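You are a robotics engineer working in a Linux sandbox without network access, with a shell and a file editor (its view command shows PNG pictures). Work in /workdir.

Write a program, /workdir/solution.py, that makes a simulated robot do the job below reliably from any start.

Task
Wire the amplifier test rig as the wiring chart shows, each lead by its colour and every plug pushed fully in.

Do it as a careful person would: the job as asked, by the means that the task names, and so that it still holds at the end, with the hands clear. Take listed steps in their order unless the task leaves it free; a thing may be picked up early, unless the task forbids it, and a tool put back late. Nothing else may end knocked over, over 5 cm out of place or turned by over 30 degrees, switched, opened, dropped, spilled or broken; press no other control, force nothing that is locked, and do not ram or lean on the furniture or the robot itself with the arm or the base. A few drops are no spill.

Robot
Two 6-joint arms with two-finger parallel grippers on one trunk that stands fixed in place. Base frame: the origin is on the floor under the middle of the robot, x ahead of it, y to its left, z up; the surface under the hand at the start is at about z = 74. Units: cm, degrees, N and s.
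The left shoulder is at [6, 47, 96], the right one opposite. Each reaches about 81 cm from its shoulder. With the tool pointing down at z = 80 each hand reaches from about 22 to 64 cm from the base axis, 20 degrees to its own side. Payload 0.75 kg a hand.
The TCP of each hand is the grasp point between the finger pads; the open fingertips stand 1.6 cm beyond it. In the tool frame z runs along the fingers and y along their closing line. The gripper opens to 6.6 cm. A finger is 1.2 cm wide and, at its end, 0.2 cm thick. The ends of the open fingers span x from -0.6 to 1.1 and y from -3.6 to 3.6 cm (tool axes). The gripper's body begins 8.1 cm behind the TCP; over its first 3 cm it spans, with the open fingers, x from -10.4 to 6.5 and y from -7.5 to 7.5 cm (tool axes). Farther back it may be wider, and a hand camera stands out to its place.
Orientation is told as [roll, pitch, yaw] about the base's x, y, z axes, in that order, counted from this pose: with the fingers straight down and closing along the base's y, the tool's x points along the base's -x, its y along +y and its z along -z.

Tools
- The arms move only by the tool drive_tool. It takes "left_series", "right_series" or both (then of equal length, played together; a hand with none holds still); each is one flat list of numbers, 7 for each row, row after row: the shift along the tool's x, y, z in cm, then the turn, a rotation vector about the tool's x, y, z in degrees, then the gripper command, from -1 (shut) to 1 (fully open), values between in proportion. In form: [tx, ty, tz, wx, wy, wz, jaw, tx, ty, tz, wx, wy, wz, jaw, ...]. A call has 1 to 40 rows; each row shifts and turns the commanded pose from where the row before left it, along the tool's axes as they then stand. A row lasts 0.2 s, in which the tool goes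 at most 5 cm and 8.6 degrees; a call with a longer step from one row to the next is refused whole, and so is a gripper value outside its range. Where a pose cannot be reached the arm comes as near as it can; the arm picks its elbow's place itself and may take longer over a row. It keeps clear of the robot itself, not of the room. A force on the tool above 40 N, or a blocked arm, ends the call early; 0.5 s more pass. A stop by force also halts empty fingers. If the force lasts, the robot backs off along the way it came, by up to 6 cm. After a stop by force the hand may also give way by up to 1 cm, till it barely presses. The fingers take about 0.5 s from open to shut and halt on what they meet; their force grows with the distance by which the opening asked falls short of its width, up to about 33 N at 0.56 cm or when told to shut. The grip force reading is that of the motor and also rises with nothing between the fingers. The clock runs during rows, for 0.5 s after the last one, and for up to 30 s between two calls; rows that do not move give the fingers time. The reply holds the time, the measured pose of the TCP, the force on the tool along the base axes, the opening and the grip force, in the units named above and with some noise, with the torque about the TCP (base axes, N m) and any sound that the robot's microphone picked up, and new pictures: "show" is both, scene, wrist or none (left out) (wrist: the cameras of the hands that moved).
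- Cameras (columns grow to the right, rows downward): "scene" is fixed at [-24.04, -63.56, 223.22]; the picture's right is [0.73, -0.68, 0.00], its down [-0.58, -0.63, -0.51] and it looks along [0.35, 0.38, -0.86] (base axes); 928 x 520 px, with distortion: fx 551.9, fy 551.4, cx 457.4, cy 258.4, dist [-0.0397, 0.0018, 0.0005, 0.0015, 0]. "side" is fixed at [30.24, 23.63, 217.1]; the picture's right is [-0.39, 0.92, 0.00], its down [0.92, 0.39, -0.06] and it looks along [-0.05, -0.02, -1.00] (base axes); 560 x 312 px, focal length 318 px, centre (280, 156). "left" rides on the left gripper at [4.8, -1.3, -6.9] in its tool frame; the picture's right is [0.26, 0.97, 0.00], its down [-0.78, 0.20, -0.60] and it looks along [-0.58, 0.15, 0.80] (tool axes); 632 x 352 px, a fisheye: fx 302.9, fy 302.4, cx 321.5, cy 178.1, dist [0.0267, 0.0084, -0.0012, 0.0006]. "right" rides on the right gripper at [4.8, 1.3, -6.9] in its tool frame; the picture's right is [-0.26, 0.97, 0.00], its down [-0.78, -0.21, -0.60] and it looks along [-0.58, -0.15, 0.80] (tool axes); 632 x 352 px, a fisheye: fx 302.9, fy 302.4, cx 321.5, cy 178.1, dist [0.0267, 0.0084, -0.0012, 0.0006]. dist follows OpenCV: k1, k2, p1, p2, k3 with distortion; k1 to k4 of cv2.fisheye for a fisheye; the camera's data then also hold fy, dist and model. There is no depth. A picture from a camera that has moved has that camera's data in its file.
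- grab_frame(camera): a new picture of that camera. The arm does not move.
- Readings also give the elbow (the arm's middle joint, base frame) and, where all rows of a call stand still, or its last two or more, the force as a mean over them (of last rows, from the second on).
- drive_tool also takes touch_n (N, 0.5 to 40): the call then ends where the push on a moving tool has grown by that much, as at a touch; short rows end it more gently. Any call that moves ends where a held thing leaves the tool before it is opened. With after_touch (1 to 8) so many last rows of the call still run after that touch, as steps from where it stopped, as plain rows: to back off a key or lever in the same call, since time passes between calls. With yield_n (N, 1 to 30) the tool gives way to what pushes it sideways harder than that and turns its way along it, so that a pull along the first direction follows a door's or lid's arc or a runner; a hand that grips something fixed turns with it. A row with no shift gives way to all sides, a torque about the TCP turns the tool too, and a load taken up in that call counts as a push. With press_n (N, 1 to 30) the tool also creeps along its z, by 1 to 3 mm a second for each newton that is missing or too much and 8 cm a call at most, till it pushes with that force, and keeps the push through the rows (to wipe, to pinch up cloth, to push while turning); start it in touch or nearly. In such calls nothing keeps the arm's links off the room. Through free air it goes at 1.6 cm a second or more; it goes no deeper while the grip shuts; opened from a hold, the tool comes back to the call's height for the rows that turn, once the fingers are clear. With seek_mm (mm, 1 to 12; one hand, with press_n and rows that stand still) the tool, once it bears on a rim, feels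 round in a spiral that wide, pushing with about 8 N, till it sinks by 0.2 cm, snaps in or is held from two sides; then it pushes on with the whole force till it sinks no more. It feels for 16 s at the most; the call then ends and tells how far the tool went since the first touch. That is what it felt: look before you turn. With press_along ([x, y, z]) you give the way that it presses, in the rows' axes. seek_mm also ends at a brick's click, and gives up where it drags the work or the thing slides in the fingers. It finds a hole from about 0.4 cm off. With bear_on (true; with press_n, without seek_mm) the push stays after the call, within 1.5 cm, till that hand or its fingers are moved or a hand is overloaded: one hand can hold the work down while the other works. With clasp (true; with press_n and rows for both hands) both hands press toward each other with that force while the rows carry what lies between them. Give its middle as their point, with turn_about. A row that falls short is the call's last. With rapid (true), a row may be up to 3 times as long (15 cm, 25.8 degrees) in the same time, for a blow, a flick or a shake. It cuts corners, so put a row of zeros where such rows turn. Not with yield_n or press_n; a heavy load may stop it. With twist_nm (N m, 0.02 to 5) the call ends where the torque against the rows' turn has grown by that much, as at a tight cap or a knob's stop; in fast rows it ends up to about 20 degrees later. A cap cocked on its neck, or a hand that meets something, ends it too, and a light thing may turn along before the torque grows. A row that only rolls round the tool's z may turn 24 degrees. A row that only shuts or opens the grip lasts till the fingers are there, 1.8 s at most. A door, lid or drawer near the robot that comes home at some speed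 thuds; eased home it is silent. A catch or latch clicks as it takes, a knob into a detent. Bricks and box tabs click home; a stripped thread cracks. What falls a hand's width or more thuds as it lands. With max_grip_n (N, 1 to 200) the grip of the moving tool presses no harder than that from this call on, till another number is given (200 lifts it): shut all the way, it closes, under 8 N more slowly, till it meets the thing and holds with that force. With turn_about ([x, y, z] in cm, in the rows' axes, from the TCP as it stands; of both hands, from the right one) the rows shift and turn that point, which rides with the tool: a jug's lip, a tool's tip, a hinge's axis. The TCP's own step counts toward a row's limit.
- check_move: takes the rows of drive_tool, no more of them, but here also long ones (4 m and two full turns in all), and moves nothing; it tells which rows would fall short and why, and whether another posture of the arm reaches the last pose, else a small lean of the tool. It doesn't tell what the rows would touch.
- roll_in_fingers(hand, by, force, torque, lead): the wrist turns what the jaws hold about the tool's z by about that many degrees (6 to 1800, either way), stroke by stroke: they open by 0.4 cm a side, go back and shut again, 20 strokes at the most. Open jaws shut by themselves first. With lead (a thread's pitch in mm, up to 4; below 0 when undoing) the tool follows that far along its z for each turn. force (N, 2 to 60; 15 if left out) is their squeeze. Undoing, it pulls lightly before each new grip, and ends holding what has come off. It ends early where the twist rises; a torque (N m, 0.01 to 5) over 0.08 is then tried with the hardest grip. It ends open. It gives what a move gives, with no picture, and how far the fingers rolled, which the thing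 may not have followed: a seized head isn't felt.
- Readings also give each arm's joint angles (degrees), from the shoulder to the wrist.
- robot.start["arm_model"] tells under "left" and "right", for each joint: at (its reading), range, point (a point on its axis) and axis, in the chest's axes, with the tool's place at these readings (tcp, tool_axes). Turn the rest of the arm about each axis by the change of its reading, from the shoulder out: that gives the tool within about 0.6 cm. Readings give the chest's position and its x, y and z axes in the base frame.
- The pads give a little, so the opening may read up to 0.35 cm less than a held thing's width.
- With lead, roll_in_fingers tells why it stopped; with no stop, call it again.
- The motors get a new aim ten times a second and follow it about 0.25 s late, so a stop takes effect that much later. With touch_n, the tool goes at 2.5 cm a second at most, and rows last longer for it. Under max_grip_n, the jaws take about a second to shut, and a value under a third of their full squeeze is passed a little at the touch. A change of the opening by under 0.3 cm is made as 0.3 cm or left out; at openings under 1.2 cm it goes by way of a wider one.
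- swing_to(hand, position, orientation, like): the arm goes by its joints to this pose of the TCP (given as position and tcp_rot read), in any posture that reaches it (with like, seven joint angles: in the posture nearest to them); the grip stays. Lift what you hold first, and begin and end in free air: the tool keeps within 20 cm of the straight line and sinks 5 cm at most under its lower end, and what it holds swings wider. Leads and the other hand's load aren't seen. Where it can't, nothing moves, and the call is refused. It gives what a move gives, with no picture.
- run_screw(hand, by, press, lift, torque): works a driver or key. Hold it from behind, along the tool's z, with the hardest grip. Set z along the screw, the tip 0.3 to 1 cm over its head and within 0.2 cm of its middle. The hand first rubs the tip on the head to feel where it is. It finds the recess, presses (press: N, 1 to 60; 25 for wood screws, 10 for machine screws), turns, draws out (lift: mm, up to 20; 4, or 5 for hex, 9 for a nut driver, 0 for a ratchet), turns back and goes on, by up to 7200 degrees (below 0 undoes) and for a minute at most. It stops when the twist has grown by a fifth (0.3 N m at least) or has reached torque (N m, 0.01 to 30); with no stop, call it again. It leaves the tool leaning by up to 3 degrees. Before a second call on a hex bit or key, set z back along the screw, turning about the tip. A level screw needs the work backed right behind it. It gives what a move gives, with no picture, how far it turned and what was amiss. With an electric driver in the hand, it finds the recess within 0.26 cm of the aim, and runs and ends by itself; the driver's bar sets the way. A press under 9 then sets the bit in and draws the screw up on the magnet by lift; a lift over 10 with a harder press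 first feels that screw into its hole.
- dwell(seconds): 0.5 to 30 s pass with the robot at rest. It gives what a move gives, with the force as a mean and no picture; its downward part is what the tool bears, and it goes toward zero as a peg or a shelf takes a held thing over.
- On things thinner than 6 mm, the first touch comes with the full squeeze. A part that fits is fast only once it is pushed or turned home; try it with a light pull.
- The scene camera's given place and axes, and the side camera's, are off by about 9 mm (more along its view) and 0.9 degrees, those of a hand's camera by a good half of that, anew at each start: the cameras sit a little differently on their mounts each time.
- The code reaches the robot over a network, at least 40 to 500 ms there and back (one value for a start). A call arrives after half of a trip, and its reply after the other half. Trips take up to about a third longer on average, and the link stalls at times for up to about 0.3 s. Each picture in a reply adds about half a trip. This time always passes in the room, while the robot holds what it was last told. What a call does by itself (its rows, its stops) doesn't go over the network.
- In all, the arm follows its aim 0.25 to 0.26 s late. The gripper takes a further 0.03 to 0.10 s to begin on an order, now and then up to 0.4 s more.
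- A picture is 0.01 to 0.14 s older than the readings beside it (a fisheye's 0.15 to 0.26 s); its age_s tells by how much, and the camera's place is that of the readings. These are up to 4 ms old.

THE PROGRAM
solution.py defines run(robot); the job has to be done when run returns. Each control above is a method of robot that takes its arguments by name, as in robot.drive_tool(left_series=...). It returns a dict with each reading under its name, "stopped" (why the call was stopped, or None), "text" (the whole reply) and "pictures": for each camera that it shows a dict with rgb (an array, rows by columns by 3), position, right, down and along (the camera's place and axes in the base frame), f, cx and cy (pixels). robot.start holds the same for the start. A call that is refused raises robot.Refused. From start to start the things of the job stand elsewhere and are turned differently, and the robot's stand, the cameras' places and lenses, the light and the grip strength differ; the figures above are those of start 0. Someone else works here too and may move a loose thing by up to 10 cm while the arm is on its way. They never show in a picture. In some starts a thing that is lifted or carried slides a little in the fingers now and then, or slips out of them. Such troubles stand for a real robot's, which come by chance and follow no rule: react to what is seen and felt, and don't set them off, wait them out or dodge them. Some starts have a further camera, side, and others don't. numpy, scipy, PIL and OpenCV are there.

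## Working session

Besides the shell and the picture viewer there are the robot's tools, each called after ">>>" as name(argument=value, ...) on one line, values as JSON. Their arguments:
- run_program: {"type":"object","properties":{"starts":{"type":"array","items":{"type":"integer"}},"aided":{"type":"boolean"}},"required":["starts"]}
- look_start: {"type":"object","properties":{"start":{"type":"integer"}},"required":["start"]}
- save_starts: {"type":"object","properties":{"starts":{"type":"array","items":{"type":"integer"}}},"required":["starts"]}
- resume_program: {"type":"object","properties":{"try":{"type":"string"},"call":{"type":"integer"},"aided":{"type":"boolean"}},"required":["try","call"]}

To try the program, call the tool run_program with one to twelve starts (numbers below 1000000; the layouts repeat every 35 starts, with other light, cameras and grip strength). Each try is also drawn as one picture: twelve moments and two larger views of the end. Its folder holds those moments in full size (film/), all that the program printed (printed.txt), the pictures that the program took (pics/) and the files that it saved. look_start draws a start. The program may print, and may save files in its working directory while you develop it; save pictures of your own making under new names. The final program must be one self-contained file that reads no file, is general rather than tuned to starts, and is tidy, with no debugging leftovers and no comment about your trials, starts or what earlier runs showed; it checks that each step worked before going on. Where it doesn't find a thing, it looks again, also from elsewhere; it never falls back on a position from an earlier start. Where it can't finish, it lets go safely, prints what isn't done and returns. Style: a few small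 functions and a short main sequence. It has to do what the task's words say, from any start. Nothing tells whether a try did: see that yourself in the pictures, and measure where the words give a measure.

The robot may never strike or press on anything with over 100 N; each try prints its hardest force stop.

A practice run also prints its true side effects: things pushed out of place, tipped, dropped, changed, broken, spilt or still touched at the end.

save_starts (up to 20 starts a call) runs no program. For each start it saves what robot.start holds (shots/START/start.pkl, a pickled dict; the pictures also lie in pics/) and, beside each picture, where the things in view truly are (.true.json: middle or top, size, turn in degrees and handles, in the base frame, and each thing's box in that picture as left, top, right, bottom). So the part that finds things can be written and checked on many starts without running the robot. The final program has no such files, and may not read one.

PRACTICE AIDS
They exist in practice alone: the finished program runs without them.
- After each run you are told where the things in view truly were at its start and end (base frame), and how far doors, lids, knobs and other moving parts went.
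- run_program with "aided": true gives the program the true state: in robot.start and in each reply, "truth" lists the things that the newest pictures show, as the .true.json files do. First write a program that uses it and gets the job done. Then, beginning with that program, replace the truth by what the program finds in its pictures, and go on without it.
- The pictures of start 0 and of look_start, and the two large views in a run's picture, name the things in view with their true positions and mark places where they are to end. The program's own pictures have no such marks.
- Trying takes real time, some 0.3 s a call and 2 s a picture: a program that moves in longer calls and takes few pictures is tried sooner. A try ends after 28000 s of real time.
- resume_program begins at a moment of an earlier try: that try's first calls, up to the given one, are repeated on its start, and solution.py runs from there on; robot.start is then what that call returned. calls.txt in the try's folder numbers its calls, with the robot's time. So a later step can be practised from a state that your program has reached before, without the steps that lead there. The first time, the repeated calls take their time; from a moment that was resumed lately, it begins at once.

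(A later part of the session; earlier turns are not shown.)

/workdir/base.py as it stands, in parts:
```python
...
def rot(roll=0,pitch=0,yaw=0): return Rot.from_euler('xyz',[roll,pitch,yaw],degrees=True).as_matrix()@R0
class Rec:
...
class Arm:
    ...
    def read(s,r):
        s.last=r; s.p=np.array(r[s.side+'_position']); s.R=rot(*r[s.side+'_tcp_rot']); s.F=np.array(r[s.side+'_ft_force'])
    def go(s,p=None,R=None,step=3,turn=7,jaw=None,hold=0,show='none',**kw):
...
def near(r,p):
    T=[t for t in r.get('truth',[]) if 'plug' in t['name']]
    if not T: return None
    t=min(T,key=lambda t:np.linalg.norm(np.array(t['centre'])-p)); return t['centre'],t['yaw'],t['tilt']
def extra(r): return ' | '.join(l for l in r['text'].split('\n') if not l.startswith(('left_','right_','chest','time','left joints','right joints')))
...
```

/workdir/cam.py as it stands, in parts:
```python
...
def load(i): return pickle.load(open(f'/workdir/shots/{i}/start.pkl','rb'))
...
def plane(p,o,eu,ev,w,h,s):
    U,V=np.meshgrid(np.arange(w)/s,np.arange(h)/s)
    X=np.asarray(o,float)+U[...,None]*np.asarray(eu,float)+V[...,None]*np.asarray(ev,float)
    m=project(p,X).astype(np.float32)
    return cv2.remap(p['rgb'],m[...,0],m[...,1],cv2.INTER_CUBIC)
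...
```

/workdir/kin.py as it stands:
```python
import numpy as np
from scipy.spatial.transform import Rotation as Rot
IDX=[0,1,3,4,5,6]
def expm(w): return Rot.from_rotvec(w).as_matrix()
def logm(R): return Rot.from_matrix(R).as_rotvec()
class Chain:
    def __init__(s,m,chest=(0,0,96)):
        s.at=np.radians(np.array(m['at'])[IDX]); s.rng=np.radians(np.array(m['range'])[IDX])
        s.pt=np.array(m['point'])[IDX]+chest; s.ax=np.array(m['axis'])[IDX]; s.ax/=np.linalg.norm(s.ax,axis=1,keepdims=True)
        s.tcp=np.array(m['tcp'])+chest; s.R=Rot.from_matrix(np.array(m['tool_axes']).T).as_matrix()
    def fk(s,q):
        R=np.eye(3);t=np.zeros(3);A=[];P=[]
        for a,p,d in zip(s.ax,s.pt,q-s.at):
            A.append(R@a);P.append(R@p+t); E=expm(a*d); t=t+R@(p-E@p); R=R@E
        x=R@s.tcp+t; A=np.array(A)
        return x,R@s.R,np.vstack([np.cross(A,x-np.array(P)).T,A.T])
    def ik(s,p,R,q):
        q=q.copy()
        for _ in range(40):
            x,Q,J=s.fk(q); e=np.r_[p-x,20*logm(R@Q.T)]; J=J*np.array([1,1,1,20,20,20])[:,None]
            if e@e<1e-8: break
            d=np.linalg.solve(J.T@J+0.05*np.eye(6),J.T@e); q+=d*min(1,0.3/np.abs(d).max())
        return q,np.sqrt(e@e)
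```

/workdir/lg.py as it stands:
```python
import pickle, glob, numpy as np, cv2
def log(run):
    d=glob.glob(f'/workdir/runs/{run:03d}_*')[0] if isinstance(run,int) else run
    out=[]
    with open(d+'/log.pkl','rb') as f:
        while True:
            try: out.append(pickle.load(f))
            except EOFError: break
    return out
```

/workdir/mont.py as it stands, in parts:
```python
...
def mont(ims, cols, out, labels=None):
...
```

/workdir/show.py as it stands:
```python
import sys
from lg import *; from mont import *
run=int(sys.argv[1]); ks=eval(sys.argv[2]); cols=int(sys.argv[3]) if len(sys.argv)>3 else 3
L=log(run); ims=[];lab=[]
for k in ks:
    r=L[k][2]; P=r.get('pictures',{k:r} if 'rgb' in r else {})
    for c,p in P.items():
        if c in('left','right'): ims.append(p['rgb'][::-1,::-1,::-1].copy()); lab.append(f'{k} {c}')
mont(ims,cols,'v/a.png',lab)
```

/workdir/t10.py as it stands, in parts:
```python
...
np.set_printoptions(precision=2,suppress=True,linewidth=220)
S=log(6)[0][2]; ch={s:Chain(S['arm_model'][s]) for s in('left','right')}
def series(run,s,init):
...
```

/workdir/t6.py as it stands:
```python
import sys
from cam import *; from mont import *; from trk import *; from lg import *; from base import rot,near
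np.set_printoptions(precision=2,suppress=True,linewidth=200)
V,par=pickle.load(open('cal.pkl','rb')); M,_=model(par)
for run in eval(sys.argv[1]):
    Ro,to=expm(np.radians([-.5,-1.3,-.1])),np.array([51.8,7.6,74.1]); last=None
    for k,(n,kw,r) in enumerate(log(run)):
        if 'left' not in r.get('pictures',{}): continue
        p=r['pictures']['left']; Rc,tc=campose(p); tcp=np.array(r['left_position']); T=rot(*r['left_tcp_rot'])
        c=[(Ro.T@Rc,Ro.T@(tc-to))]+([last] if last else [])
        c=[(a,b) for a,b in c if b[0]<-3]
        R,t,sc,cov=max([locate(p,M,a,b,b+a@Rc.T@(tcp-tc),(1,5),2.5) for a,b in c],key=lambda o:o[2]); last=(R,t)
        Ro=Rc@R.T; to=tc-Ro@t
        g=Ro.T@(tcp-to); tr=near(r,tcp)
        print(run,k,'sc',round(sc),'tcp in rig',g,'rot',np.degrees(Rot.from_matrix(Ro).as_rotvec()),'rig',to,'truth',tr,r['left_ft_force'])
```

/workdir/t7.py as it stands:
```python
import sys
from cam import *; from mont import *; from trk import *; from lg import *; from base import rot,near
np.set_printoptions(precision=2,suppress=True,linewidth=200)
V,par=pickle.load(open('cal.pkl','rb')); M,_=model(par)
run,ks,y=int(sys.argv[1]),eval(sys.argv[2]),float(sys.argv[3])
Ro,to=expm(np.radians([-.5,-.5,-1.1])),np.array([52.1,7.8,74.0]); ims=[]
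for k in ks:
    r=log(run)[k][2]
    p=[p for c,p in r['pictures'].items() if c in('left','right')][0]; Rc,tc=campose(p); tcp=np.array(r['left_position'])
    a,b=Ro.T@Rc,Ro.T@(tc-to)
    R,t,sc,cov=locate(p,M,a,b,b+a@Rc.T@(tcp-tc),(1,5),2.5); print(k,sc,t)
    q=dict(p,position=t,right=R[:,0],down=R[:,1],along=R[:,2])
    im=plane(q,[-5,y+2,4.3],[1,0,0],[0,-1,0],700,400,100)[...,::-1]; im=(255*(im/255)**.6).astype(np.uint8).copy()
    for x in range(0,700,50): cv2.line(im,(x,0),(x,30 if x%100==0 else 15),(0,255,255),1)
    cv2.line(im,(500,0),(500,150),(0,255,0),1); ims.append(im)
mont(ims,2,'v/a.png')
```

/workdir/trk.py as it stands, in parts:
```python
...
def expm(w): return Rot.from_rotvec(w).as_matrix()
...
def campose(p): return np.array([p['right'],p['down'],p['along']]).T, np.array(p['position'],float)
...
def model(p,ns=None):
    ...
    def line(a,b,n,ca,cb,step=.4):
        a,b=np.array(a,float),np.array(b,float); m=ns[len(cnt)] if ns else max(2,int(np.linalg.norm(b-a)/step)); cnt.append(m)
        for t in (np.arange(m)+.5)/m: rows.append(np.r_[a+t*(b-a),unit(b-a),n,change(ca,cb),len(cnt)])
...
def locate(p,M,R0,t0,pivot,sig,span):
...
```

View /workdir/v/a.png

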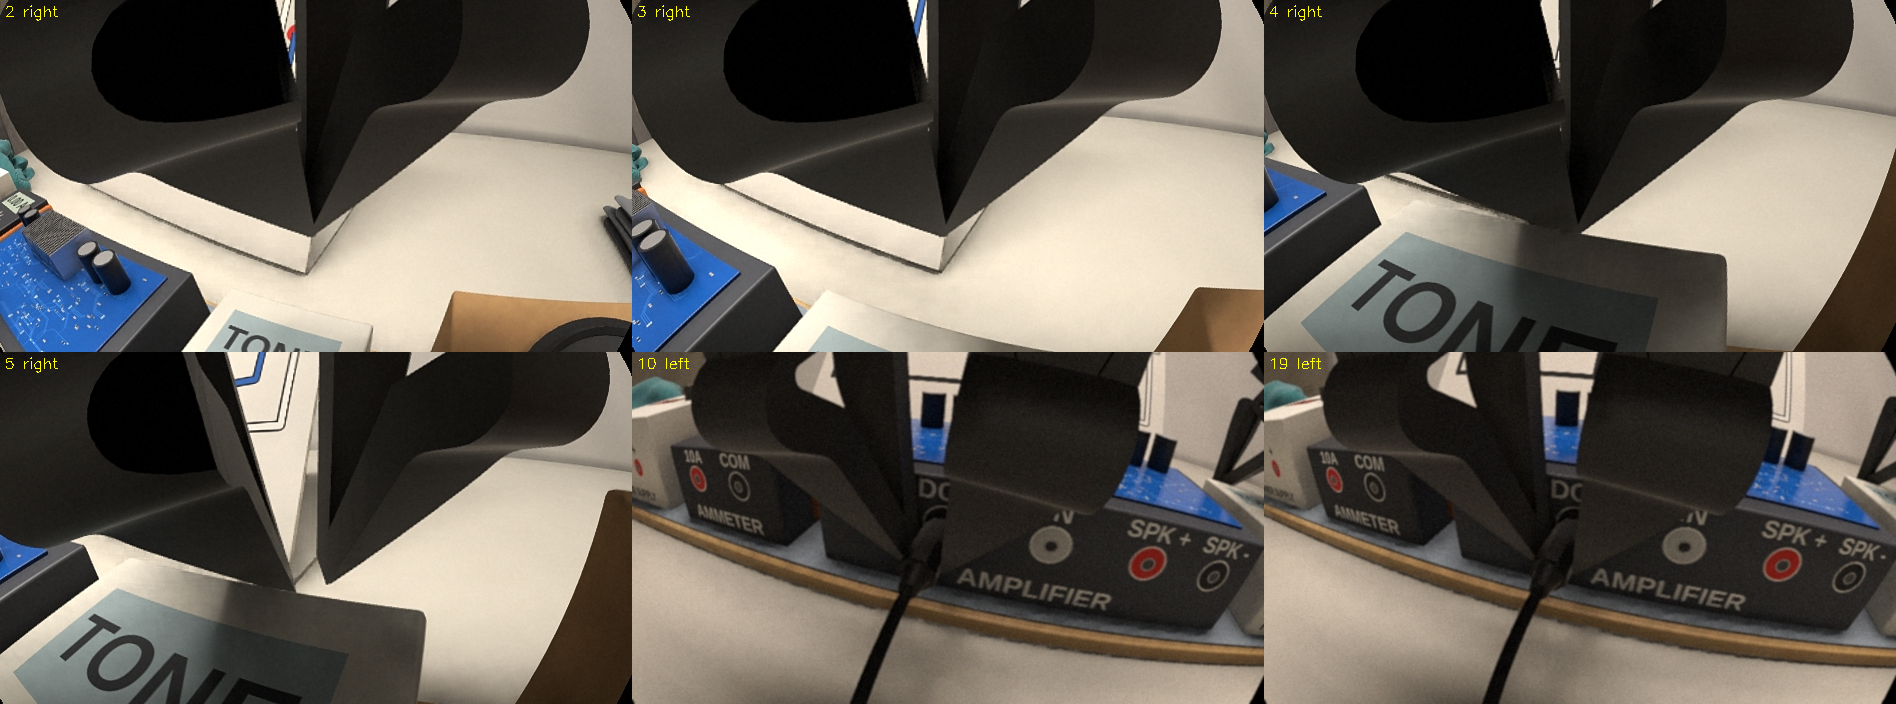

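```bash
cd /workdir; cat base.py > solution.py; cat >> solution.py <<'E'
def run(robot):
    robot=Rec(robot)
    L=Arm(robot,'left'); L.cp=np.array([53.79,12.58,81.74]); L.cR=rot(0,-25,0); L.jaw=-1
    L.go(L.cp+[0,-.3,-.6],hold=2,show='wrist'); r=L.last; print('   ',near(r,L.p),r.get('left_mean force'),r['right_position'],r['right_ft_force'],extra(r))
    L.go(L.cp+[2.4,1.0,0.7],step=.7,hold=2,show='wrist'); r=L.last; print('   ',near(r,L.p),r.get('left_mean force'),r['right_position'],r['right_ft_force'],extra(r))
    L.go(L.cp,hold=2,show='wrist'); L.cp,L.cR=L.p.copy(),L.R.copy()
    for i in range(10):
        L.go(L.cp+[-.3,-.1,0.03],hold=2,show='wrist'); r=L.last; print('   ',near(r,L.p),r.get('left_mean force'),extra(r))
E
```

```text
(no output)
```

>>> resume_program(try="012_start0", call=44, aided=true)

```text
start 0: the program ran to its end; ended at 100 s after 13 calls; force stops 2, the hardest at 40 N; side effects: rig black lead a is still touched; rig is still touched; picture: runs/013_start0/film.png
truly, at the start (base frame, cm): patch lead middle [36.1, 70.9, 74.2]; banana plug middle [36.5, 59.5, 74.6], turned -168.0 degrees; banana plug middle [40.2, 60.3, 74.6], turned -168.0 degrees; patch lead middle [23.2, 85.1, 74.2]; banana plug middle [26.0, 74.1, 74.6], turned -156.0 degrees; banana plug middle [29.4, 75.7, 74.6], turned -156.0 degrees; patch lead middle [32.1, 69.8, 74.4]; banana plug middle [29.0, 58.7, 74.6], turned 178.0 degrees; banana plug middle [32.8, 58.6, 74.6], turned 178.0 degrees; patch lead middle [34.0, -70.1, 74.2]; jack plug middle [35.7, -60.9, 74.6], turned 8.0 degrees; jack plug middle [39.5, -60.4, 74.6], turned 8.0 degrees; patch lead middle [25.6, -58.8, 74.2]; banana plug middle [24.3, -47.5, 74.6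], turned -3.0 degrees; banana plug middle [28.1, -47.7, 74.6], turned -3.0 degrees; patch lead middle [43.2, -60.8, 74.2]
truly, at the end (base frame, cm): patch lead middle [36.1, 70.9, 74.2]; patch lead middle [23.2, 85.1, 74.2]; banana plug middle [25.9, 74.1, 74.6], turned -158.0 degrees; banana plug middle [29.4, 75.6, 74.6], turned -157.0 degrees; patch lead middle [34.8, 12.8, 75.0]; banana plug middle [48.6, 10.4, 77.4], turned -91.0 degrees; banana plug middle [35.2, 26.9, 74.6], turned -4.0 degrees; patch lead middle [34.0, -70.1, 74.2]; jack plug middle [35.7, -60.9, 74.6], turned 8.0 degrees; jack plug middle [39.5, -60.4, 74.6], turned 8.0 degrees; patch lead middle [25.6, -58.8, 74.2]; banana plug middle [24.3, -47.5, 74.6], turned -3.0 degrees; banana plug middle [28.1, -47.7, 74.6], turned -3.0 degrees; patch lead middle [43.2, -60.8, 74.2]; banana plug middle [41.2, -49.6, 74.6], turned 0.0 degrees; banana plug middle [45.0, -49.6, 74.6], turned 0.0 degrees
sured one
    ([52.0, 11.1, 78.4], -92.0, 87) None [63.73, -9.94, 80.93] [7.3, 4.9, 0.6] stops so far: 2, the hardest at 40 N | stopped in row 3 (left hand): the force on the tool passed its limit at 40 N (the readings are from after the stop); the commanded pose is now the measured one
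left t 86.0 cmd [56.19 13.28 81.84] err [-4.96 -2.09 -2.09] rerr [ 1.4  3.4 -1.7] F [ 9.1 -7.3 -0.8] w 1.02 None
left t 87.4 cmd [50.93 11.09 79.78] err [ 0.28  0.1  -0.07] rerr [-0.  -0.3 -0.1] F [ 18.  -14.6  -0.9] w 1.02 None
    ([52.0, 11.1, 78.4], -92.0, 88) [18.42, -14.61, -0.71] stops so far: 2, the hardest at 40 N
left t 88.8 cmd [50.63 10.99 79.81] err [ 0.55  0.2  -0.11] rerr [-0.  -0.5 -0.1] F [ 22.  -15.5  -2.2] w 1.02 None
    ([51.9, 11.1, 78.4], -92.0, 88) [21.57, -15.86, -1.94] stops so far: 2, the hardest at 40 N
left t 90.2 cmd [50.33 10.89 79.84] err [ 0.55  0.28 -0.14] rerr [-0.1 -0.5  0.4] F [ 18.5 -11.2  -1.7] w 1.02 None
    ([51.7, 11.1, 78.4], -91.0, 89) [18.53, -12.42, -1.67] stops so far: 2, the hardest at 40 N
left t 91.7 cmd [50.03 10.79 79.87] err [ 0.32  0.34 -0.27] rerr [ 0.1 -0.1  0.5] F [12.6 -9.2 -1.2] w 1.02 None
    ([51.1, 11.0, 78.3], -90.0, 90) [15.27, -10.53, -1.24] stops so far: 2, the hardest at 40 N
left t 93.1 cmd [49.73 10.69 79.9 ] err [-0.18 -0.   -0.61] rerr [0.2 0.5 0.1] F [ 11.4 -10.8  -3.7] w 1.02 None
    ([50.3, 10.6, 78.0], -91.0, 89) [11.31, -10.28, -3.63] stops so far: 2, the hardest at 40 N
left t 94.5 cmd [49.43 10.59 79.93] err [-0.27  0.09 -0.89] rerr [0.4 0.8 0.2] F [ 12.5 -11.5  -4.8] w 1.02 None
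    ([49.9, 10.6, 77.7], -91.0, 89) [12.71, -12.03, -4.7] stops so far: 2, the hardest at 40 N
left t 95.9 cmd [49.13 10.49 79.96] err [-0.36  0.21 -1.17] rerr [0.7 1.1 0.3] F [ 13.8 -13.   -4.8] w 1.02 None
    ([49.5, 10.6, 77.5], -91.0, 89) [13.59, -13.26, -5.87] stops so far: 2, the hardest at 40 N
left t 97.4 cmd [48.83 10.39 79.99] err [-0.34  0.25 -1.33] rerr [0.9 1.2 0.2] F [ 11.7 -10.9  -7. ] w 1.02 None
    ([49.2, 10.6, 77.4], -91.0, 88) [13.85, -13.53, -6.29] stops so far: 2, the hardest at 40 N
left t 98.8 cmd [48.53 10.29 80.02] err [-0.35  0.29 -1.4 ] rerr [1.  1.2 0.3] F [ 14.9 -14.8  -5.5] w 1.02 None
    ([48.9, 10.5, 77.3], -91.0, 88) [15.02, -15.29, -6.33] stops so far: 2, the hardest at 40 N
left t 100.2 cmd [48.23 10.19 80.05] err [-0.38  0.27 -1.38] rerr [1.  1.2 0.3] F [ 13.8 -15.   -6.1] w 1.02 None
    ([48.6, 10.4, 77.4], -91.0, 88) [14.77, -14.87, -6.27] stops so far: 2, the hardest at 40 N
```

```bash
cd /workdir; cut -c1-250 runs/013_start0/printed.txt | head -8; python t6.py "(13,)" | cut -c1-170
```

```text
left t 83.3 cmd [53.79 12.28 81.14] err [-2.95 -1.11 -1.36] rerr [ 1.2  3.3 -1.5] F [-26.   11.1  -4.6] w 1.02 None
    ([51.6, 11.0, 78.4], -92.0, 87) [-26.38, 12.01, -4.72] [63.64, -9.94, 80.84] [1.3, -1.3, 1.1] stops so far: 1, the hardest at 40 N
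left t 84.6 cmd [56.19 13.28 81.84] err [-4.96 -2.09 -2.09] rerr [ 1.4  3.5 -1.7] F [ 9.5 -7.9 -0.3] w 1.02 stopped in row 3 (left hand): the force on the tool passed its limit at 40 N (the readings are from after the stop); the commanded pose is now
    ([52.0, 11.1, 78.4], -92.0, 87) None [63.73, -9.94, 80.93] [7.3, 4.9, 0.6] stops so far: 2, the hardest at 40 N | stopped in row 3 (left hand): the force on the tool passed its limit at 40 N (the readings are from after the stop); the commanded p
left t 86.0 cmd [56.19 13.28 81.84] err [-4.96 -2.09 -2.09] rerr [ 1.4  3.4 -1.7] F [ 9.1 -7.3 -0.8] w 1.02 None
left t 87.4 cmd [50.93 11.09 79.78] err [ 0.28  0.1  -0.07] rerr [-0.  -0.3 -0.1] F [ 18.  -14.6  -0.9] w 1.02 None
    ([52.0, 11.1, 78.4], -92.0, 88) [18.42, -14.61, -0.71] stops so far: 2, the hardest at 40 N
left t 88.8 cmd [50.63 10.99 79.81] err [ 0.55  0.2  -0.11] rerr [-0.  -0.5 -0.1] F [ 22.  -15.5  -2.2] w 1.02 None
13 0 sc 232 tcp in rig [-2.93  2.44  5.86] rot [-0.97 -0.1  -3.1 ] rig [53.15  8.42 73.98] truth ([51.1, 11.0, 78.5], -93.0, 87) [-31.3, 13.1, -7.9]
13 1 sc 235 tcp in rig [-2.92  2.35  5.87] rot [-0.95 -0.34 -3.83] rig [53.63  8.53 73.97] truth ([51.6, 11.0, 78.4], -92.0, 87) [-26.0, 11.1, -4.6]
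13 2 sc 235 tcp in rig [-2.88  2.33  5.88] rot [-1.02 -0.46 -4.23] rig [53.97  8.55 73.93] truth ([52.0, 11.1, 78.4], -92.0, 87) [9.5, -7.9, -0.3]
13 3 sc 246 tcp in rig [-2.89  2.33  5.88] rot [-0.96 -0.26 -4.36] rig [53.96  8.55 73.92] truth ([52.0, 11.1, 78.4], -92.0, 87) [9.1, -7.3, -0.8]
13 4 sc 250 tcp in rig [-2.87  2.31  5.84] rot [-1.  -0.4 -4.4] rig [53.93  8.56 73.93] truth ([52.0, 11.1, 78.4], -92.0, 88) [18.0, -14.6, -0.9]
13 5 sc 247 tcp in rig [-2.9   2.31  5.81] rot [-0.95 -0.25 -4.37] rig [53.92  8.57 73.95] truth ([51.9, 11.1, 78.4], -92.0, 88) [22.0, -15.5, -2.2]
13 6 sc 262 tcp in rig [-3.21  2.26  5.82] rot [-0.94 -0.31 -4.37] rig [53.93  8.58 73.94] truth ([51.7, 11.1, 78.4], -91.0, 89) [18.5, -11.2, -1.7]
13 7 sc 276 tcp in rig [-3.67  2.2   5.77] rot [-0.96 -0.2  -4.35] rig [53.86  8.56 73.88] truth ([51.1, 11.0, 78.3], -90.0, 90) [12.6, -9.2, -1.2]
13 8 sc 254 tcp in rig [-4.54  1.7   5.4 ] rot [-0.94 -0.26 -4.36] rig [53.97  8.57 73.94] truth ([50.3, 10.6, 78.0], -91.0, 89) [11.4, -10.8, -3.7]
13 9 sc 246 tcp in rig [-4.92  1.65  5.18] rot [-0.93 -0.35 -4.33] rig [53.97  8.58 73.92] truth ([49.9, 10.6, 77.7], -91.0, 89) [12.5, -11.5, -4.8]
13 10 sc 235 tcp in rig [-5.3   1.66  4.91] rot [-0.96 -0.2  -4.35] rig [53.95  8.56 73.93] truth ([49.5, 10.6, 77.5], -91.0, 89) [13.8, -13.0, -4.8]
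13 11 sc 228 tcp in rig [-5.59  1.59  4.8 ] rot [-0.95 -0.27 -4.35] rig [53.96  8.55 73.92] truth ([49.2, 10.6, 77.4], -91.0, 88) [11.7, -10.9, -7.0]
13 12 sc 226 tcp in rig [-5.86  1.51  4.76] rot [-0.94 -0.36 -4.36] rig [53.94  8.55 73.92] truth ([48.9, 10.5, 77.3], -91.0, 88) [14.9, -14.8, -5.5]
13 13 sc 222 tcp in rig [-6.14  1.3   4.87] rot [-0.87 -0.43 -4.29] rig [53.91  8.63 73.87] truth ([48.6, 10.4, 77.4], -91.0, 88) [13.8, -15.0, -6.1]
```

```bash
cd /workdir; cat base.py > solution.py; cat >> solution.py <<'E'
def run(robot):
    robot=Rec(robot)
    L=Arm(robot,'left'); L.cp=np.array([53.79,12.28,81.14]); L.cR=rot(0,-25,0); L.jaw=-1
    L.go(L.cp+[4.0,1.2,0.6],step=6,hold=2,show='wrist',rapid=True); r=L.last; print('   ',near(r,L.p),r['right_position'],r['right_ft_force'],extra(r))
    L.cp,L.cR=L.p.copy(),L.R.copy()
    L.go(L.cp,jaw=-0.3,hold=4,show='wrist')
    L.go(L.cp+[-1,0,5],hold=2)
    L.go([52,13,83],rot(0,-20,-80),jaw=1,hold=3,show='wrist'); print(near(L.last,L.p))
E
```

```text
(no output)
```

>>> resume_program(try="013_start0", call=45, aided=true)

```text
start 0: the program ran to its end; ended at 93 s after 4 calls; force stops 1, the hardest at 40 N; side effects: rig is still touched; picture: runs/014_start0/film.png
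truly, at the start (base frame, cm): patch lead middle [36.1, 70.9, 74.2]; banana plug middle [36.5, 59.5, 74.6], turned -168.0 degrees; banana plug middle [40.2, 60.3, 74.6], turned -168.0 degrees; patch lead middle [23.2, 85.1, 74.2]; banana plug middle [26.0, 74.1, 74.6], turned -156.0 degrees; banana plug middle [29.4, 75.7, 74.6], turned -156.0 degrees; patch lead middle [32.1, 69.8, 74.4]; banana plug middle [29.0, 58.7, 74.6], turned 178.0 degrees; banana plug middle [32.8, 58.6, 74.6], turned 178.0 degrees; patch lead middle [34.0, -70.1, 74.2]; jack plug middle [35.7, -60.9, 74.6], turned 8.0 degrees; jack plug middle [39.5, -60.4, 74.6], turned 8.0 degrees; patch lead middle [25.6, -58.8, 74.2]; banana plug middle [24.3, -47.5, 74.6], turned -3.0 degrees; banana plug middle [28.1, -47.7, 74.6], turned -3.0 degrees; patch lead middle [43.2, -60.8, 74.2]
truly, at the end (base frame, cm): patch lead middle [36.1, 70.9, 74.2]; banana plug middle [36.5, 59.5, 74.6], turned -168.0 degrees; banana plug middle [40.2, 60.3, 74.6], turned -168.0 degrees; patch lead middle [23.2, 85.1, 74.2]; patch lead middle [37.7, 12.5, 74.3]; banana plug middle [52.4, 11.7, 75.2], turned -78.0 degrees; banana plug middle [35.1, 26.9, 74.6], turned 3.0 degrees; patch lead middle [34.0, -70.1, 74.2]; jack plug middle [35.7, -60.9, 74.6], turned 8.0 degrees; jack plug middle [39.5, -60.4, 74.6], turned 8.0 degrees; patch lead middle [25.6, -58.8, 74.2]; banana plug middle [24.3, -47.5, 74.6], turned -3.0 degrees; banana plug middle [28.1, -47.7, 74.6], turned -3.0 degrees; patch lead middle [43.2, -60.8, 74.2]; banana plug middle [41.2, -49.6, 74.6], turned 0.0 degrees; banana plug middle [45.0, -49.6, 74.6], turned 0.0 degrees
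left t 84.4 cmd [57.79 13.48 81.74] err [-5.62 -2.11 -2.09] rerr [ 1.4  3.  -1.7] F [ 18.5 -14.   -1.3] w 1.06 stopped in row 2 (left hand): the force on the tool passed its limit at 40 N (the readings are from after the stop); the commanded pose is now the measured one
    ([52.9, 11.3, 78.3], -93.0, 90) [64.05, -10.14, 81.18] [13.3, 6.5, 1.2] stops so far: 2, the hardest at 40 N | stopped in row 2 (left hand): the force on the tool passed its limit at 40 N (the readings are from after the stop); the commanded pose is now the measured one
left t 87.5 cmd [52.17 11.37 79.65] err [-0.7  -0.06 -0.27] rerr [ 0.1  0.6 -0.2] F [ 1.9 -2.9  0.4] w 2.34 None
left t 89.1 cmd [51.17 11.37 84.65] err [-0.92  0.   -1.19] rerr [0.6 1.2 0.2] F [ 15.1 -13.9  -6. ] w 2.34 None
left t 92.8 cmd [52. 13. 83.] err [-1.1  -0.27  0.71] rerr [-0.5  0.1  0. ] F [-17.   10.2   0.7] w 6.56 None
([52.4, 11.7, 75.2], -78.0, 97)
```

```bash
cd /workdir; python t6.py "(14,)" | cut -c1-170;  python show.py 14 "[1,2,4]" 3
```

```text
14 0 sc 82 tcp in rig [-2.39  2.41  5.65] rot [-0.1  -1.44 -1.89] rig [53.3   8.7  74.16] truth ([51.6, 11.0, 78.4], -92.0, 87) [-24.9, 11.0, -3.4]
14 1 sc 86 tcp in rig [-2.33  2.27  5.71] rot [-0.13 -2.38 -4.47] rig [54.55  8.91 74.04] truth ([52.9, 11.3, 78.3], -93.0, 90) [18.5, -14.0, -1.3]
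14 2 sc 274 tcp in rig [-3.91  2.05  5.51] rot [-1.01 -0.68 -6.5 ] rig [55.19  8.73 73.96] truth ([52.4, 11.7, 75.2], -78.0, 97) [1.9, -2.9, 0.4]
14 4 sc 254 tcp in rig [-4.79  4.46  9.64] rot [-1.84 -1.19 -6.32] rig [55.34  7.45 74.33] truth ([52.4, 11.7, 75.2], -78.0, 97) [-17.0, 10.2, 0.7]
```

View /workdir/v/a.png

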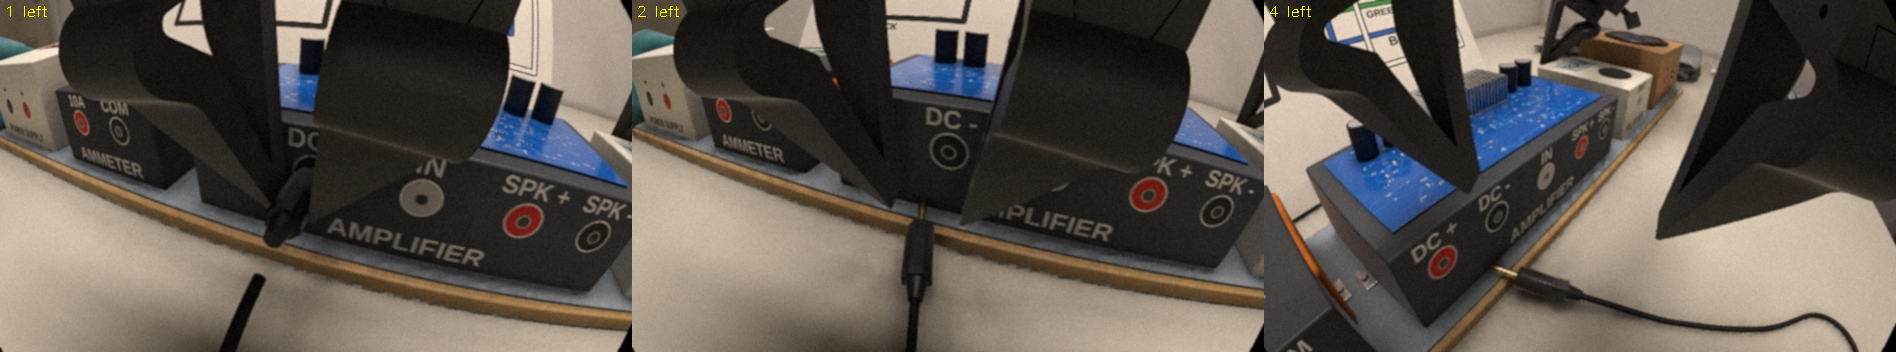

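```bash
cd /workdir; cat base.py > solution.py; cat >> solution.py <<'E'
def run(robot):
    robot=Rec(robot)
    L=Arm(robot,'left'); L.cp=np.array([53.79,12.28,81.14]); L.cR=rot(0,-25,0); L.jaw=-1
    rows=list(L.cR.T@[5,1.3,0.5])+[0,0,0,-1]+list(L.cR.T@[0.5,0,0])+[0,0,0,-.2]+[0,0,0,0,0,0,-.2]*3
    r=robot.drive_tool(left_series=rows,rapid=True,show='wrist'); L.read(r); print('   ',L.p,L.F,r['left_gripper_width'],near(r,L.p),r['right_position'],r['right_ft_force'],extra(r))
    L.cp,L.cR=L.p.copy(),L.R.copy()
    L.go(L.cp,jaw=-0.2,hold=4,show='wrist')
    L.go(L.cp+[-1,0,5],hold=2)
    L.go([53.5,13,83],rot(0,-20,-80),jaw=1,hold=3,show='wrist'); print(near(L.last,L.p))
E
```

```text
(no output)
```

>>> resume_program(try="013_start0", call=45, aided=true)

```text
start 0: the program ran to its end; ended at 92 s after 4 calls; force stops 1, the hardest at 40 N; side effects: rig is still touched; picture: runs/015_start0/film.png
truly, at the start (base frame, cm): patch lead middle [36.1, 70.9, 74.2]; banana plug middle [36.5, 59.5, 74.6], turned -168.0 degrees; banana plug middle [40.2, 60.3, 74.6], turned -168.0 degrees; patch lead middle [23.2, 85.1, 74.2]; banana plug middle [26.0, 74.1, 74.6], turned -156.0 degrees; banana plug middle [29.4, 75.7, 74.6], turned -156.0 degrees; patch lead middle [32.1, 69.8, 74.4]; banana plug middle [29.0, 58.7, 74.6], turned 178.0 degrees; banana plug middle [32.8, 58.6, 74.6], turned 178.0 degrees; patch lead middle [34.0, -70.1, 74.2]; jack plug middle [35.7, -60.9, 74.6], turned 8.0 degrees; jack plug middle [39.5, -60.4, 74.6], turned 8.0 degrees; patch lead middle [25.6, -58.8, 74.2]; banana plug middle [24.3, -47.5, 74.6], turned -3.0 degrees; banana plug middle [28.1, -47.7, 74.6], turned -3.0 degrees; patch lead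 middle [43.2, -60.8, 74.2]
truly, at the end (base frame, cm): patch lead middle [36.1, 70.9, 74.2]; banana plug middle [36.5, 59.5, 74.6], turned -168.0 degrees; banana plug middle [40.2, 60.3, 74.6], turned -168.0 degrees; patch lead middle [23.2, 85.1, 74.2]; banana plug middle [25.9, 74.1, 74.6], turned -158.0 degrees; patch lead middle [38.1, 12.8, 75.2]; banana plug middle [53.0, 11.1, 78.3], turned -95.0 degrees; banana plug middle [35.1, 26.9, 74.6], turned -2.0 degrees; patch lead middle [34.0, -70.1, 74.2]; jack plug middle [35.7, -60.9, 74.6], turned 8.0 degrees; jack plug middle [39.5, -60.4, 74.6], turned 8.0 degrees; patch lead middle [25.6, -58.8, 74.2]; banana plug middle [24.3, -47.5, 74.6], turned -3.0 degrees; banana plug middle [28.1, -47.7, 74.6], turned -3.0 degrees; patch lead middle [43.2, -60.8, 74.2]; banana plug middle [41.2, -49.6, 74.6], turned 0.0 degrees
    [51.11 11.34 78.45] [ 14.9 -14.5  -5.8] 2.62 ([53.0, 11.1, 78.3], -95.0, 90) [64.09, -10.23, 81.06] [22.2, 12.4, 2.8] stops so far: 2, the hardest at 40 N | stopped in row 2 (left hand): the force on the tool passed its limit at 40 N (the readings are from after the stop); the commanded pose is now the measured one
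left t 86.4 cmd [51.11 11.34 78.45] err [-0.14  0.08 -0.12] rerr [ 0.   0.1 -0.3] F [ 15.1 -15.5  -5.8] w 2.66 None
left t 88.1 cmd [50.11 11.34 83.45] err [ 0.06 -0.02 -0.13] rerr [-0.  -0.  -0.1] F [ 13.4 -11.7  -5.2] w 2.66 None
left t 91.8 cmd [53.5 13.  83. ] err [-0.09 -0.19  1.96] rerr [-1.1 -1.4 -0.3] F [-19.6  10.8   0.4] w 6.59 None
([53.0, 11.1, 78.3], -95.0, 90)
```

```bash
cd /workdir; python show.py 15 "[1,2,4]" 3
```

```text
(no output)
```

View /workdir/v/a.png

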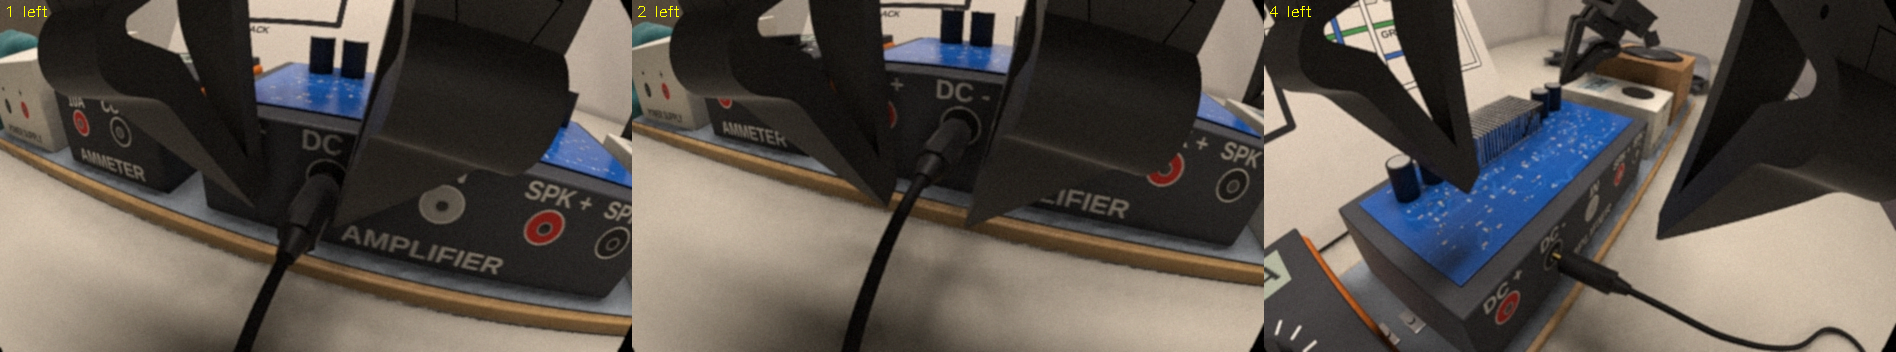

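```bash
cd /workdir; sed -i 's/Ro,to=expm(np.radians(\[-.5,-.5,-1.1\])),np.array(\[52.1,7.8,74.0\])/Ro,to=expm(np.radians([-1,-1,-6.3])),np.array([55.3,7.5,74.3])/' t7.py; python t7.py 15 "[4]" 2.96; cp v/a.png v/b.png; python - <<'E'
from cam import *; from mont import *; from trk import *; from lg import *; from base import *
for run in (4,5):
  for k,(n,kw,r) in enumerate(log(run)):
    if any(x in kw for x in('seek_mm','press_n')): print(run,k,{a:b for a,b in kw.items() if 'series' not in a},extra(r))
ims=[cv2.imread('v/b.png')[:400,:700]]
V,par=pickle.load(open('cal.pkl','rb')); M,_=model(par)
r=log(14)[4][2]; p=r['pictures']['left']; Rc,tc=campose(p); Ro,to=expm(np.radians([-1.84,-1.19,-6.3])),np.array([55.34,7.45,74.33])
a,b=Ro.T@Rc,Ro.T@(tc-to); R,t,sc,cov=locate(p,M,a,b,b,(1,5),2.5); q=dict(p,position=t,right=R[:,0],down=R[:,1],along=R[:,2])
c,s=np.cos(np.radians(18)),np.sin(np.radians(18))
im=plane(q,[-7,4.2,1.25],[c,s,0],[s,-c,0],700,400,100)[...,::-1]; im=(255*(im/255)**.6).astype(np.uint8).copy()
for x in range(0,700,50): cv2.line(im,(x,0),(x,30 if x%100==0 else 15),(0,255,255),1)
mont(ims+[im],2,'v/a.png')
E
```

```text
4 200.25069302333114 [-4.97 11.3  15.73]
5 5 {'press_n': 12, 'press_along': [np.float64(-0.9085081775267217), np.float64(-0.0007293152570799413), np.float64(0.41786643735328916)], 'seek_mm': 6, 'show': 'wrist'} the left tool went since the first touch: [5.37, -0.24, 0.0]
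5 6 {'press_n': 25, 'press_along': [np.float64(-0.9147910518738557), np.float64(0.017084620060668756), np.float64(0.403565914280316)], 'show': 'wrist'} 
```

View /workdir/v/a.png

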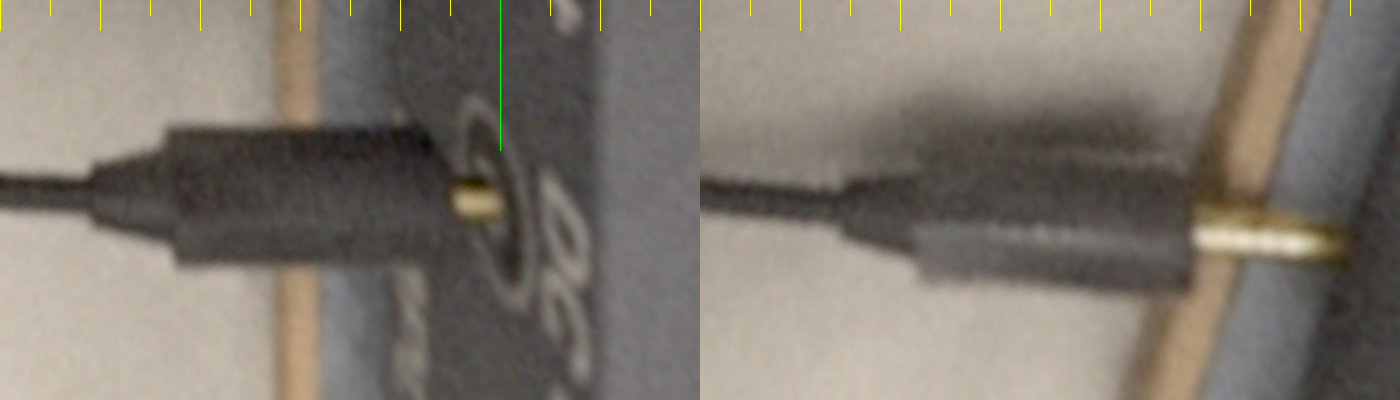

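```bash
cd /workdir; cat >> base.py <<'E'
def both(A,B,pa,pb,Ra=None,Rb=None,step=3,turn=7,hold=0,show='none',**kw):
    T=[(a,np.array(p,float),a.cR if R is None else R) for a,p,R in ((A,pa,Ra),(B,pb,Rb))]
    W=[Rot.from_matrix(a.cR.T@R).as_rotvec() for a,p,R in T]
    n=max(1,max(int(np.ceil(max(np.linalg.norm(p-a.cp)/step,np.degrees(np.linalg.norm(w))/turn))) for (a,p,R),w in zip(T,W)))
    for (a,p,R),w in zip(T,W):
        rows=[];Rk=a.cR
        for k in range(n):
            rows+=list(Rk.T@(p-a.cp)/n)+list(np.degrees(w)/n)+[a.jaw]; Rk=Rk@Rot.from_rotvec(w/n).as_matrix()
        kw[a.side+'_series']=[float(x) for x in rows+([0]*6+[a.jaw])*hold]
    r=A.robot.drive_tool(show=show,**kw)
    for a,p,R in T:
        a.cp,a.cR=p.copy(),R.copy(); a.read(r)
        print(a.side[0],r['time'],'cmd',p.round(2),'err',(a.p-p).round(2),'rerr',np.degrees(Rot.from_matrix(a.R@R.T).as_rotvec()).round(1),'F',r.get(a.side+'_mean force',a.F),'w',r[a.side+'_gripper_width'],(r['stopped'] or '')[:40])
        if r['stopped']: a.cp,a.cR=a.p.copy(),a.R.copy()
    return r
E
cat base.py > solution.py; cat >> solution.py <<'E'
def run(robot):
    robot=Rec(robot)
    L=Arm(robot,'left'); L.cp=np.array([49.5,11,83]); L.cR=rot(0,-10,-80)
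    Q=Arm(robot,'right')
    both(L,Q,[47,15,92],[45,-45,96])
    L.jaw=Q.jaw=-1
    both(L,Q,[55,37,90],[55,-22,90],rot(0,-15,0),rot(8,-20,0))
    both(L,Q,[64.6,37,87],[64.6,-22,87],hold=1,show='wrist')
    both(L,Q,[64.6,37,80.5],[64.6,-22,80.5],step=1.5,hold=2,show='wrist')
    for x in (63,61,58,55,52,49):
        both(L,Q,[x,37,80.7],[x,-22,80.7],rot(0,-15*(x-46)/18,0),rot(5,-20*(x-46)/18,0),step=.6,hold=2,show='wrist' if x in(61,49) else 'none'); print(near(L.last,[45,10,78]))
    both(L,Q,[50.5,37,81],[50.5,-22,81])
    both(L,Q,[50.5,37,92],[50.5,-22,92],hold=1,show='both'); print(near(L.last,[35,10,78]))
E
```

```text
(no output)
```

>>> resume_program(try="011_start0", call=35, aided=true)

```text
start 0: the program ran to its end; ended at 92 s after 12 calls; force stops 0; side effects: none; picture: runs/016_start0/film.png
truly, at the start (base frame, cm): patch lead middle [36.1, 70.9, 74.2]; banana plug middle [36.5, 59.5, 74.6], turned -168.0 degrees; banana plug middle [40.2, 60.3, 74.6], turned -168.0 degrees; patch lead middle [23.2, 85.1, 74.2]; banana plug middle [26.0, 74.1, 74.6], turned -156.0 degrees; banana plug middle [29.4, 75.7, 74.6], turned -156.0 degrees; patch lead middle [32.1, 69.8, 74.4]; banana plug middle [29.0, 58.7, 74.6], turned 178.0 degrees; banana plug middle [32.8, 58.6, 74.6], turned 178.0 degrees; patch lead middle [34.0, -70.1, 74.2]; jack plug middle [35.7, -60.9, 74.6], turned 8.0 degrees; jack plug middle [39.5, -60.4, 74.6], turned 8.0 degrees; patch lead middle [25.6, -58.8, 74.2]; banana plug middle [24.3, -47.5, 74.6], turned -3.0 degrees; banana plug middle [28.1, -47.7, 74.6], turned -3.0 degrees; patch lead middle [43.2, -60.8, 74.2]
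truly, at the end (base frame, cm): patch lead middle [36.1, 70.9, 74.2]; banana plug middle [36.5, 59.5, 74.6], turned -168.0 degrees; banana plug middle [40.2, 60.3, 74.6], turned -168.0 degrees; patch lead middle [23.2, 85.1, 74.2]; banana plug middle [25.9, 74.1, 74.6], turned -158.0 degrees; banana plug middle [29.4, 75.6, 74.6], turned -157.0 degrees; patch lead middle [25.5, 15.8, 75.0]; banana plug middle [36.2, 10.2, 78.3], turned -90.0 degrees; banana plug middle [34.7, 25.7, 74.6], turned -44.0 degrees; patch lead middle [34.0, -70.1, 74.2]; jack plug middle [35.7, -60.9, 74.6], turned 8.0 degrees; jack plug middle [39.5, -60.4, 74.6], turned 8.0 degrees; patch lead middle [25.6, -58.8, 74.2]; banana plug middle [24.3, -47.5, 74.6], turned -3.0 degrees; banana plug middle [28.1, -47.7, 74.6], turned -3.0 degrees; patch lead middle [43.2, -60.8, 74.2]
d [55. 37. 90.] err [-0.29 -0.25 -0.7 ] rerr [-1.   0.9 -0.1] F [ 5.9 -1.2  0. ] w 0.0 
r 72.2 cmd [ 55. -22.  90.] err [-0.29 -0.56 -0.02] rerr [-1.   0.3  0.1] F [-13.8  -6.9   0.1] w 0.0 
l 73.9 cmd [64.6 37.  87. ] err [-0.25 -0.18  0.27] rerr [-0.9  0.1  0.1] F [-23.5   4.6  -1.5] w 0.0 
r 73.9 cmd [ 64.6 -22.   87. ] err [-0.18 -0.01 -0.14] rerr [-0.8 -0.   0.1] F [-23.2  -8.7  -0.6] w 0.0 
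l 76.2 cmd [64.6 37.  80.5] err [ 0.18 -0.28  0.75] rerr [-1.1 -0.5  0.1] F [5.41, -0.31, 4.77] w 0.0 
r 76.2 cmd [ 64.6 -22.   80.5] err [ 0.14 -0.03  0.44] rerr [-0.6 -0.3  0.1] F [4.08, 2.0, 4.41] w 0.0 
l 78.2 cmd [63.  37.  80.7] err [ 0.58 -0.22  0.14] rerr [-1.  -1.  -0.2] F [26.02, -3.68, 2.17] w 0.0 
r 78.2 cmd [ 63.  -22.   80.7] err [ 0.84 -0.56  0.01] rerr [ 0.1 -1.4 -1.3] F [28.91, 11.28, 1.94] w 0.0 
([35.1, 26.8, 74.6], -11.0, 90)
l 80.1 cmd [61.  37.  80.7] err [ 0.5  -0.18  0.25] rerr [-0.8 -1.1 -0.2] F [22.49, -3.29, 2.45] w 0.0 
r 80.1 cmd [ 61.  -22.   80.7] err [ 1.13 -0.79  0.06] rerr [-0.1 -1.5 -1.5] F [26.85, 8.31, 1.76] w 0.0 
([35.1, 26.8, 74.6], -11.0, 90)
l 82.4 cmd [58.  37.  80.7] err [ 0.62 -0.12  0.36] rerr [-0.7 -1.4 -0.3] F [24.2, -4.16, 1.96] w 0.0 
r 82.4 cmd [ 58.  -22.   80.7] err [ 1.19 -0.89  0.2 ] rerr [-0.2 -1.6 -1.5] F [17.79, 3.38, 2.71] w 0.0 
([35.2, 26.7, 74.6], -18.0, 90)
l 84.5 cmd [55.  37.  80.7] err [ 0.68 -0.08  0.39] rerr [-1.  -1.6 -0.1] F [24.61, -3.61, 2.61] w 0.0 
r 84.5 cmd [ 55.  -22.   80.7] err [ 1.46 -0.9   0.29] rerr [-0.1 -1.8 -1.6] F [24.75, 6.5, 2.62] w 0.0 
([35.4, 26.5, 74.6], -29.0, 90)
l 86.6 cmd [52.  37.  80.7] err [ 0.89 -0.06  0.36] rerr [-0.9 -1.5 -0.2] F [22.38, -2.13, 2.08] w 0.0 
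r 86.6 cmd [ 52.  -22.   80.7] err [ 1.46 -0.91  0.31] rerr [-0.2 -1.9 -1.5] F [23.3, 5.2, 2.47] w 0.0 
([35.6, 26.2, 74.6], -39.0, 90)
l 88.8 cmd [49.  37.  80.7] err [ 0.85 -0.09  0.42] rerr [-1.1 -1.8 -0.1] F [21.53, -2.28, 2.11] w 0.0 
r 88.8 cmd [ 49.  -22.   80.7] err [ 1.53 -0.87  0.32] rerr [-0.2 -2.3 -1.6] F [22.68, 4.68, 3.11] w 0.0 
([34.9, 25.8, 74.6], -44.0, 90)
l 89.9 cmd [50.5 37.  81. ] err [-0.31 -0.26  0.23] rerr [-0.8 -0.3 -0. ] F [-14.7   3.    1.6] w 0.0 
r 89.9 cmd [ 50.5 -22.   81. ] err [ 0.03 -0.52 -0.03] rerr [-0.7 -0.6 -0.4] F [-14.2  -8.3   1.2] w 0.0 
l 91.6 cmd [50.5 37.  92. ] err [-0.54 -0.03 -1.53] rerr [-0.3  1.9 -0.1] F [-1.8  0.9 -8.4] w 0.0 
r 91.6 cmd [ 50.5 -22.   92. ] err [-0.15 -0.36 -2.16] rerr [-1.7  1.6 -0.1] F [-0.8  0.  -8.2] w 0.0 
([36.2, 10.2, 78.3], -90.0, 91)
```

```bash
cd /workdir; cat base.py kin.py > solution.py; cat >> solution.py <<'E'
K=np.degrees([3.1,3.4,6,1.5,2.5,.6])*100
def give(a,F):
    J=Chain(MODEL[a.side]).fk(np.radians(np.array(a.last[a.side+'_joint angles'])[IDX]))[2]
    d=J@(J[:3].T@F/K); return d[:3],expm(d[3:])
def run(robot):
    global MODEL
    MODEL=pickle.load(open('/workdir/shots/0/start.pkl','rb'))['arm_model']
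    robot=Rec(robot)
    L=Arm(robot,'left'); L.cp=np.array([50.5,37,92]); L.cR=rot(0,-2.5,0)
    Q=Arm(robot,'right'); Q.cp=np.array([50.5,-22,92]); Q.cR=rot(5,-20/6,0); Q.jaw=-1; L.jaw=-.2
    both(L,Q,[31,12,88],[47,-5,90],rot(0,-25,0),rot(20,-12,0),hold=1)
    both(L,Q,[34,9.9,82.5],[50.4,3,86],hold=1,show='wrist')
    both(L,Q,[35.6,9.9,79.3],[50.4,3,79.3],step=1,hold=2,show='wrist'); print(near(L.last,L.p))
    L.jaw=-1
    both(L,Q,L.cp,[49.4,3,79.3],step=.5,hold=5,show='wrist'); print(near(L.last,L.p))
    a,b=(L.cp.copy(),L.cR.copy()),(Q.cp.copy(),Q.cR.copy())
    for f in range(4,40,3):
        d,E=give(L,np.array([f,0,0.])); e,G=give(Q,np.array([-.8*f,0,-.25*f]))
        r=both(L,Q,a[0]+d,b[0]+e,E@a[1],G@b[1],hold=3,show='wrist'); print(f,near(r,L.p))
        if r['stopped']: break
E
python - <<'E'
import pickle,re
m=pickle.load(open('/workdir/shots/0/start.pkl','rb'))['arm_model']
s=open('/workdir/solution.py').read().replace("pickle.load(open('/workdir/shots/0/start.pkl','rb'))['arm_model']",repr(m))
open('/workdir/solution.py','w').write(s); print(m)
E
```

```text
{'left': {'at': [14.6, -20.49, 0.0, 113.53, -0.08, 87.43, 14.52], 'range': [[-175.0, 175.0], [-104.0, 70.0], [0.0, 0.0], [2.0, 178.0], [-175.0, 175.0], [-105.0, 126.0], [-175.0, 175.0]], 'point': [[6.0, 47.0, -4.8], [6.0, 47.0, 0.0], [6.0, 47.0, 0.0], [1.24, 48.24, 30.19], [20.56, 43.21, 29.13], [30.23, 40.69, 28.6], [30.15, 40.73, 18.12]], 'axis': [[0.0, 0.0, -1.0], [0.2521, 0.9677, 0.0], [0.0, 0.0, 0.0], [0.2521, 0.9677, 0.0], [-0.9663, 0.2517, 0.053], [0.2521, 0.9677, 0.0015], [0.0075, -0.0035, 1.0]], 'slides': [False, False, False, False, False, False, False], 'tcp': [30.08, 40.76, 8.62], 'tool_axes': [[-1.0, 0.0006, 0.0068], [0.0007, 1.0, 0.0035], [-0.0068, 0.0035, -1.0]]}, 'right': {'at': [-17.71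, 4.37, 0.0, 102.66, 0.0, 75.24, -17.73], 'range': [[-175.0, 175.0], [-104.0, 70.0], [0.0, 0.0], [2.0, 178.0], [-175.0, 175.0], [-105.0, 126.0], [-175.0, 175.0]], 'point': [[6.0, -47.0, -4.81], [6.0, -47.0, 0.0], [6.0, -47.0, 0.0], [13.83, -49.5, 29.46], [32.05, -55.32, 23.6], [41.16, -58.23, 20.68], [40.76, -58.1, 10.21]], 'axis': [[0.0, 0.0, 1.0], [0.3042, 0.9526, 0.0], [0.0, 0.0, 0.0], [0.3042, 0.9526, 0.0], [0.9109, -0.2909, -0.2928], [0.3042, 0.9526, -0.0001], [-0.0377, 0.012, -0.9992]], 'slides': [False, False, False, False, False, False, False], 'tcp': [40.41, -57.99, 0.72], 'tool_axes': [[-0.9993, 0.0002, 0.0369], [0.0007, 0.9999, 0.012], [-0.0369, 0.012, -0.9992]]}}
```

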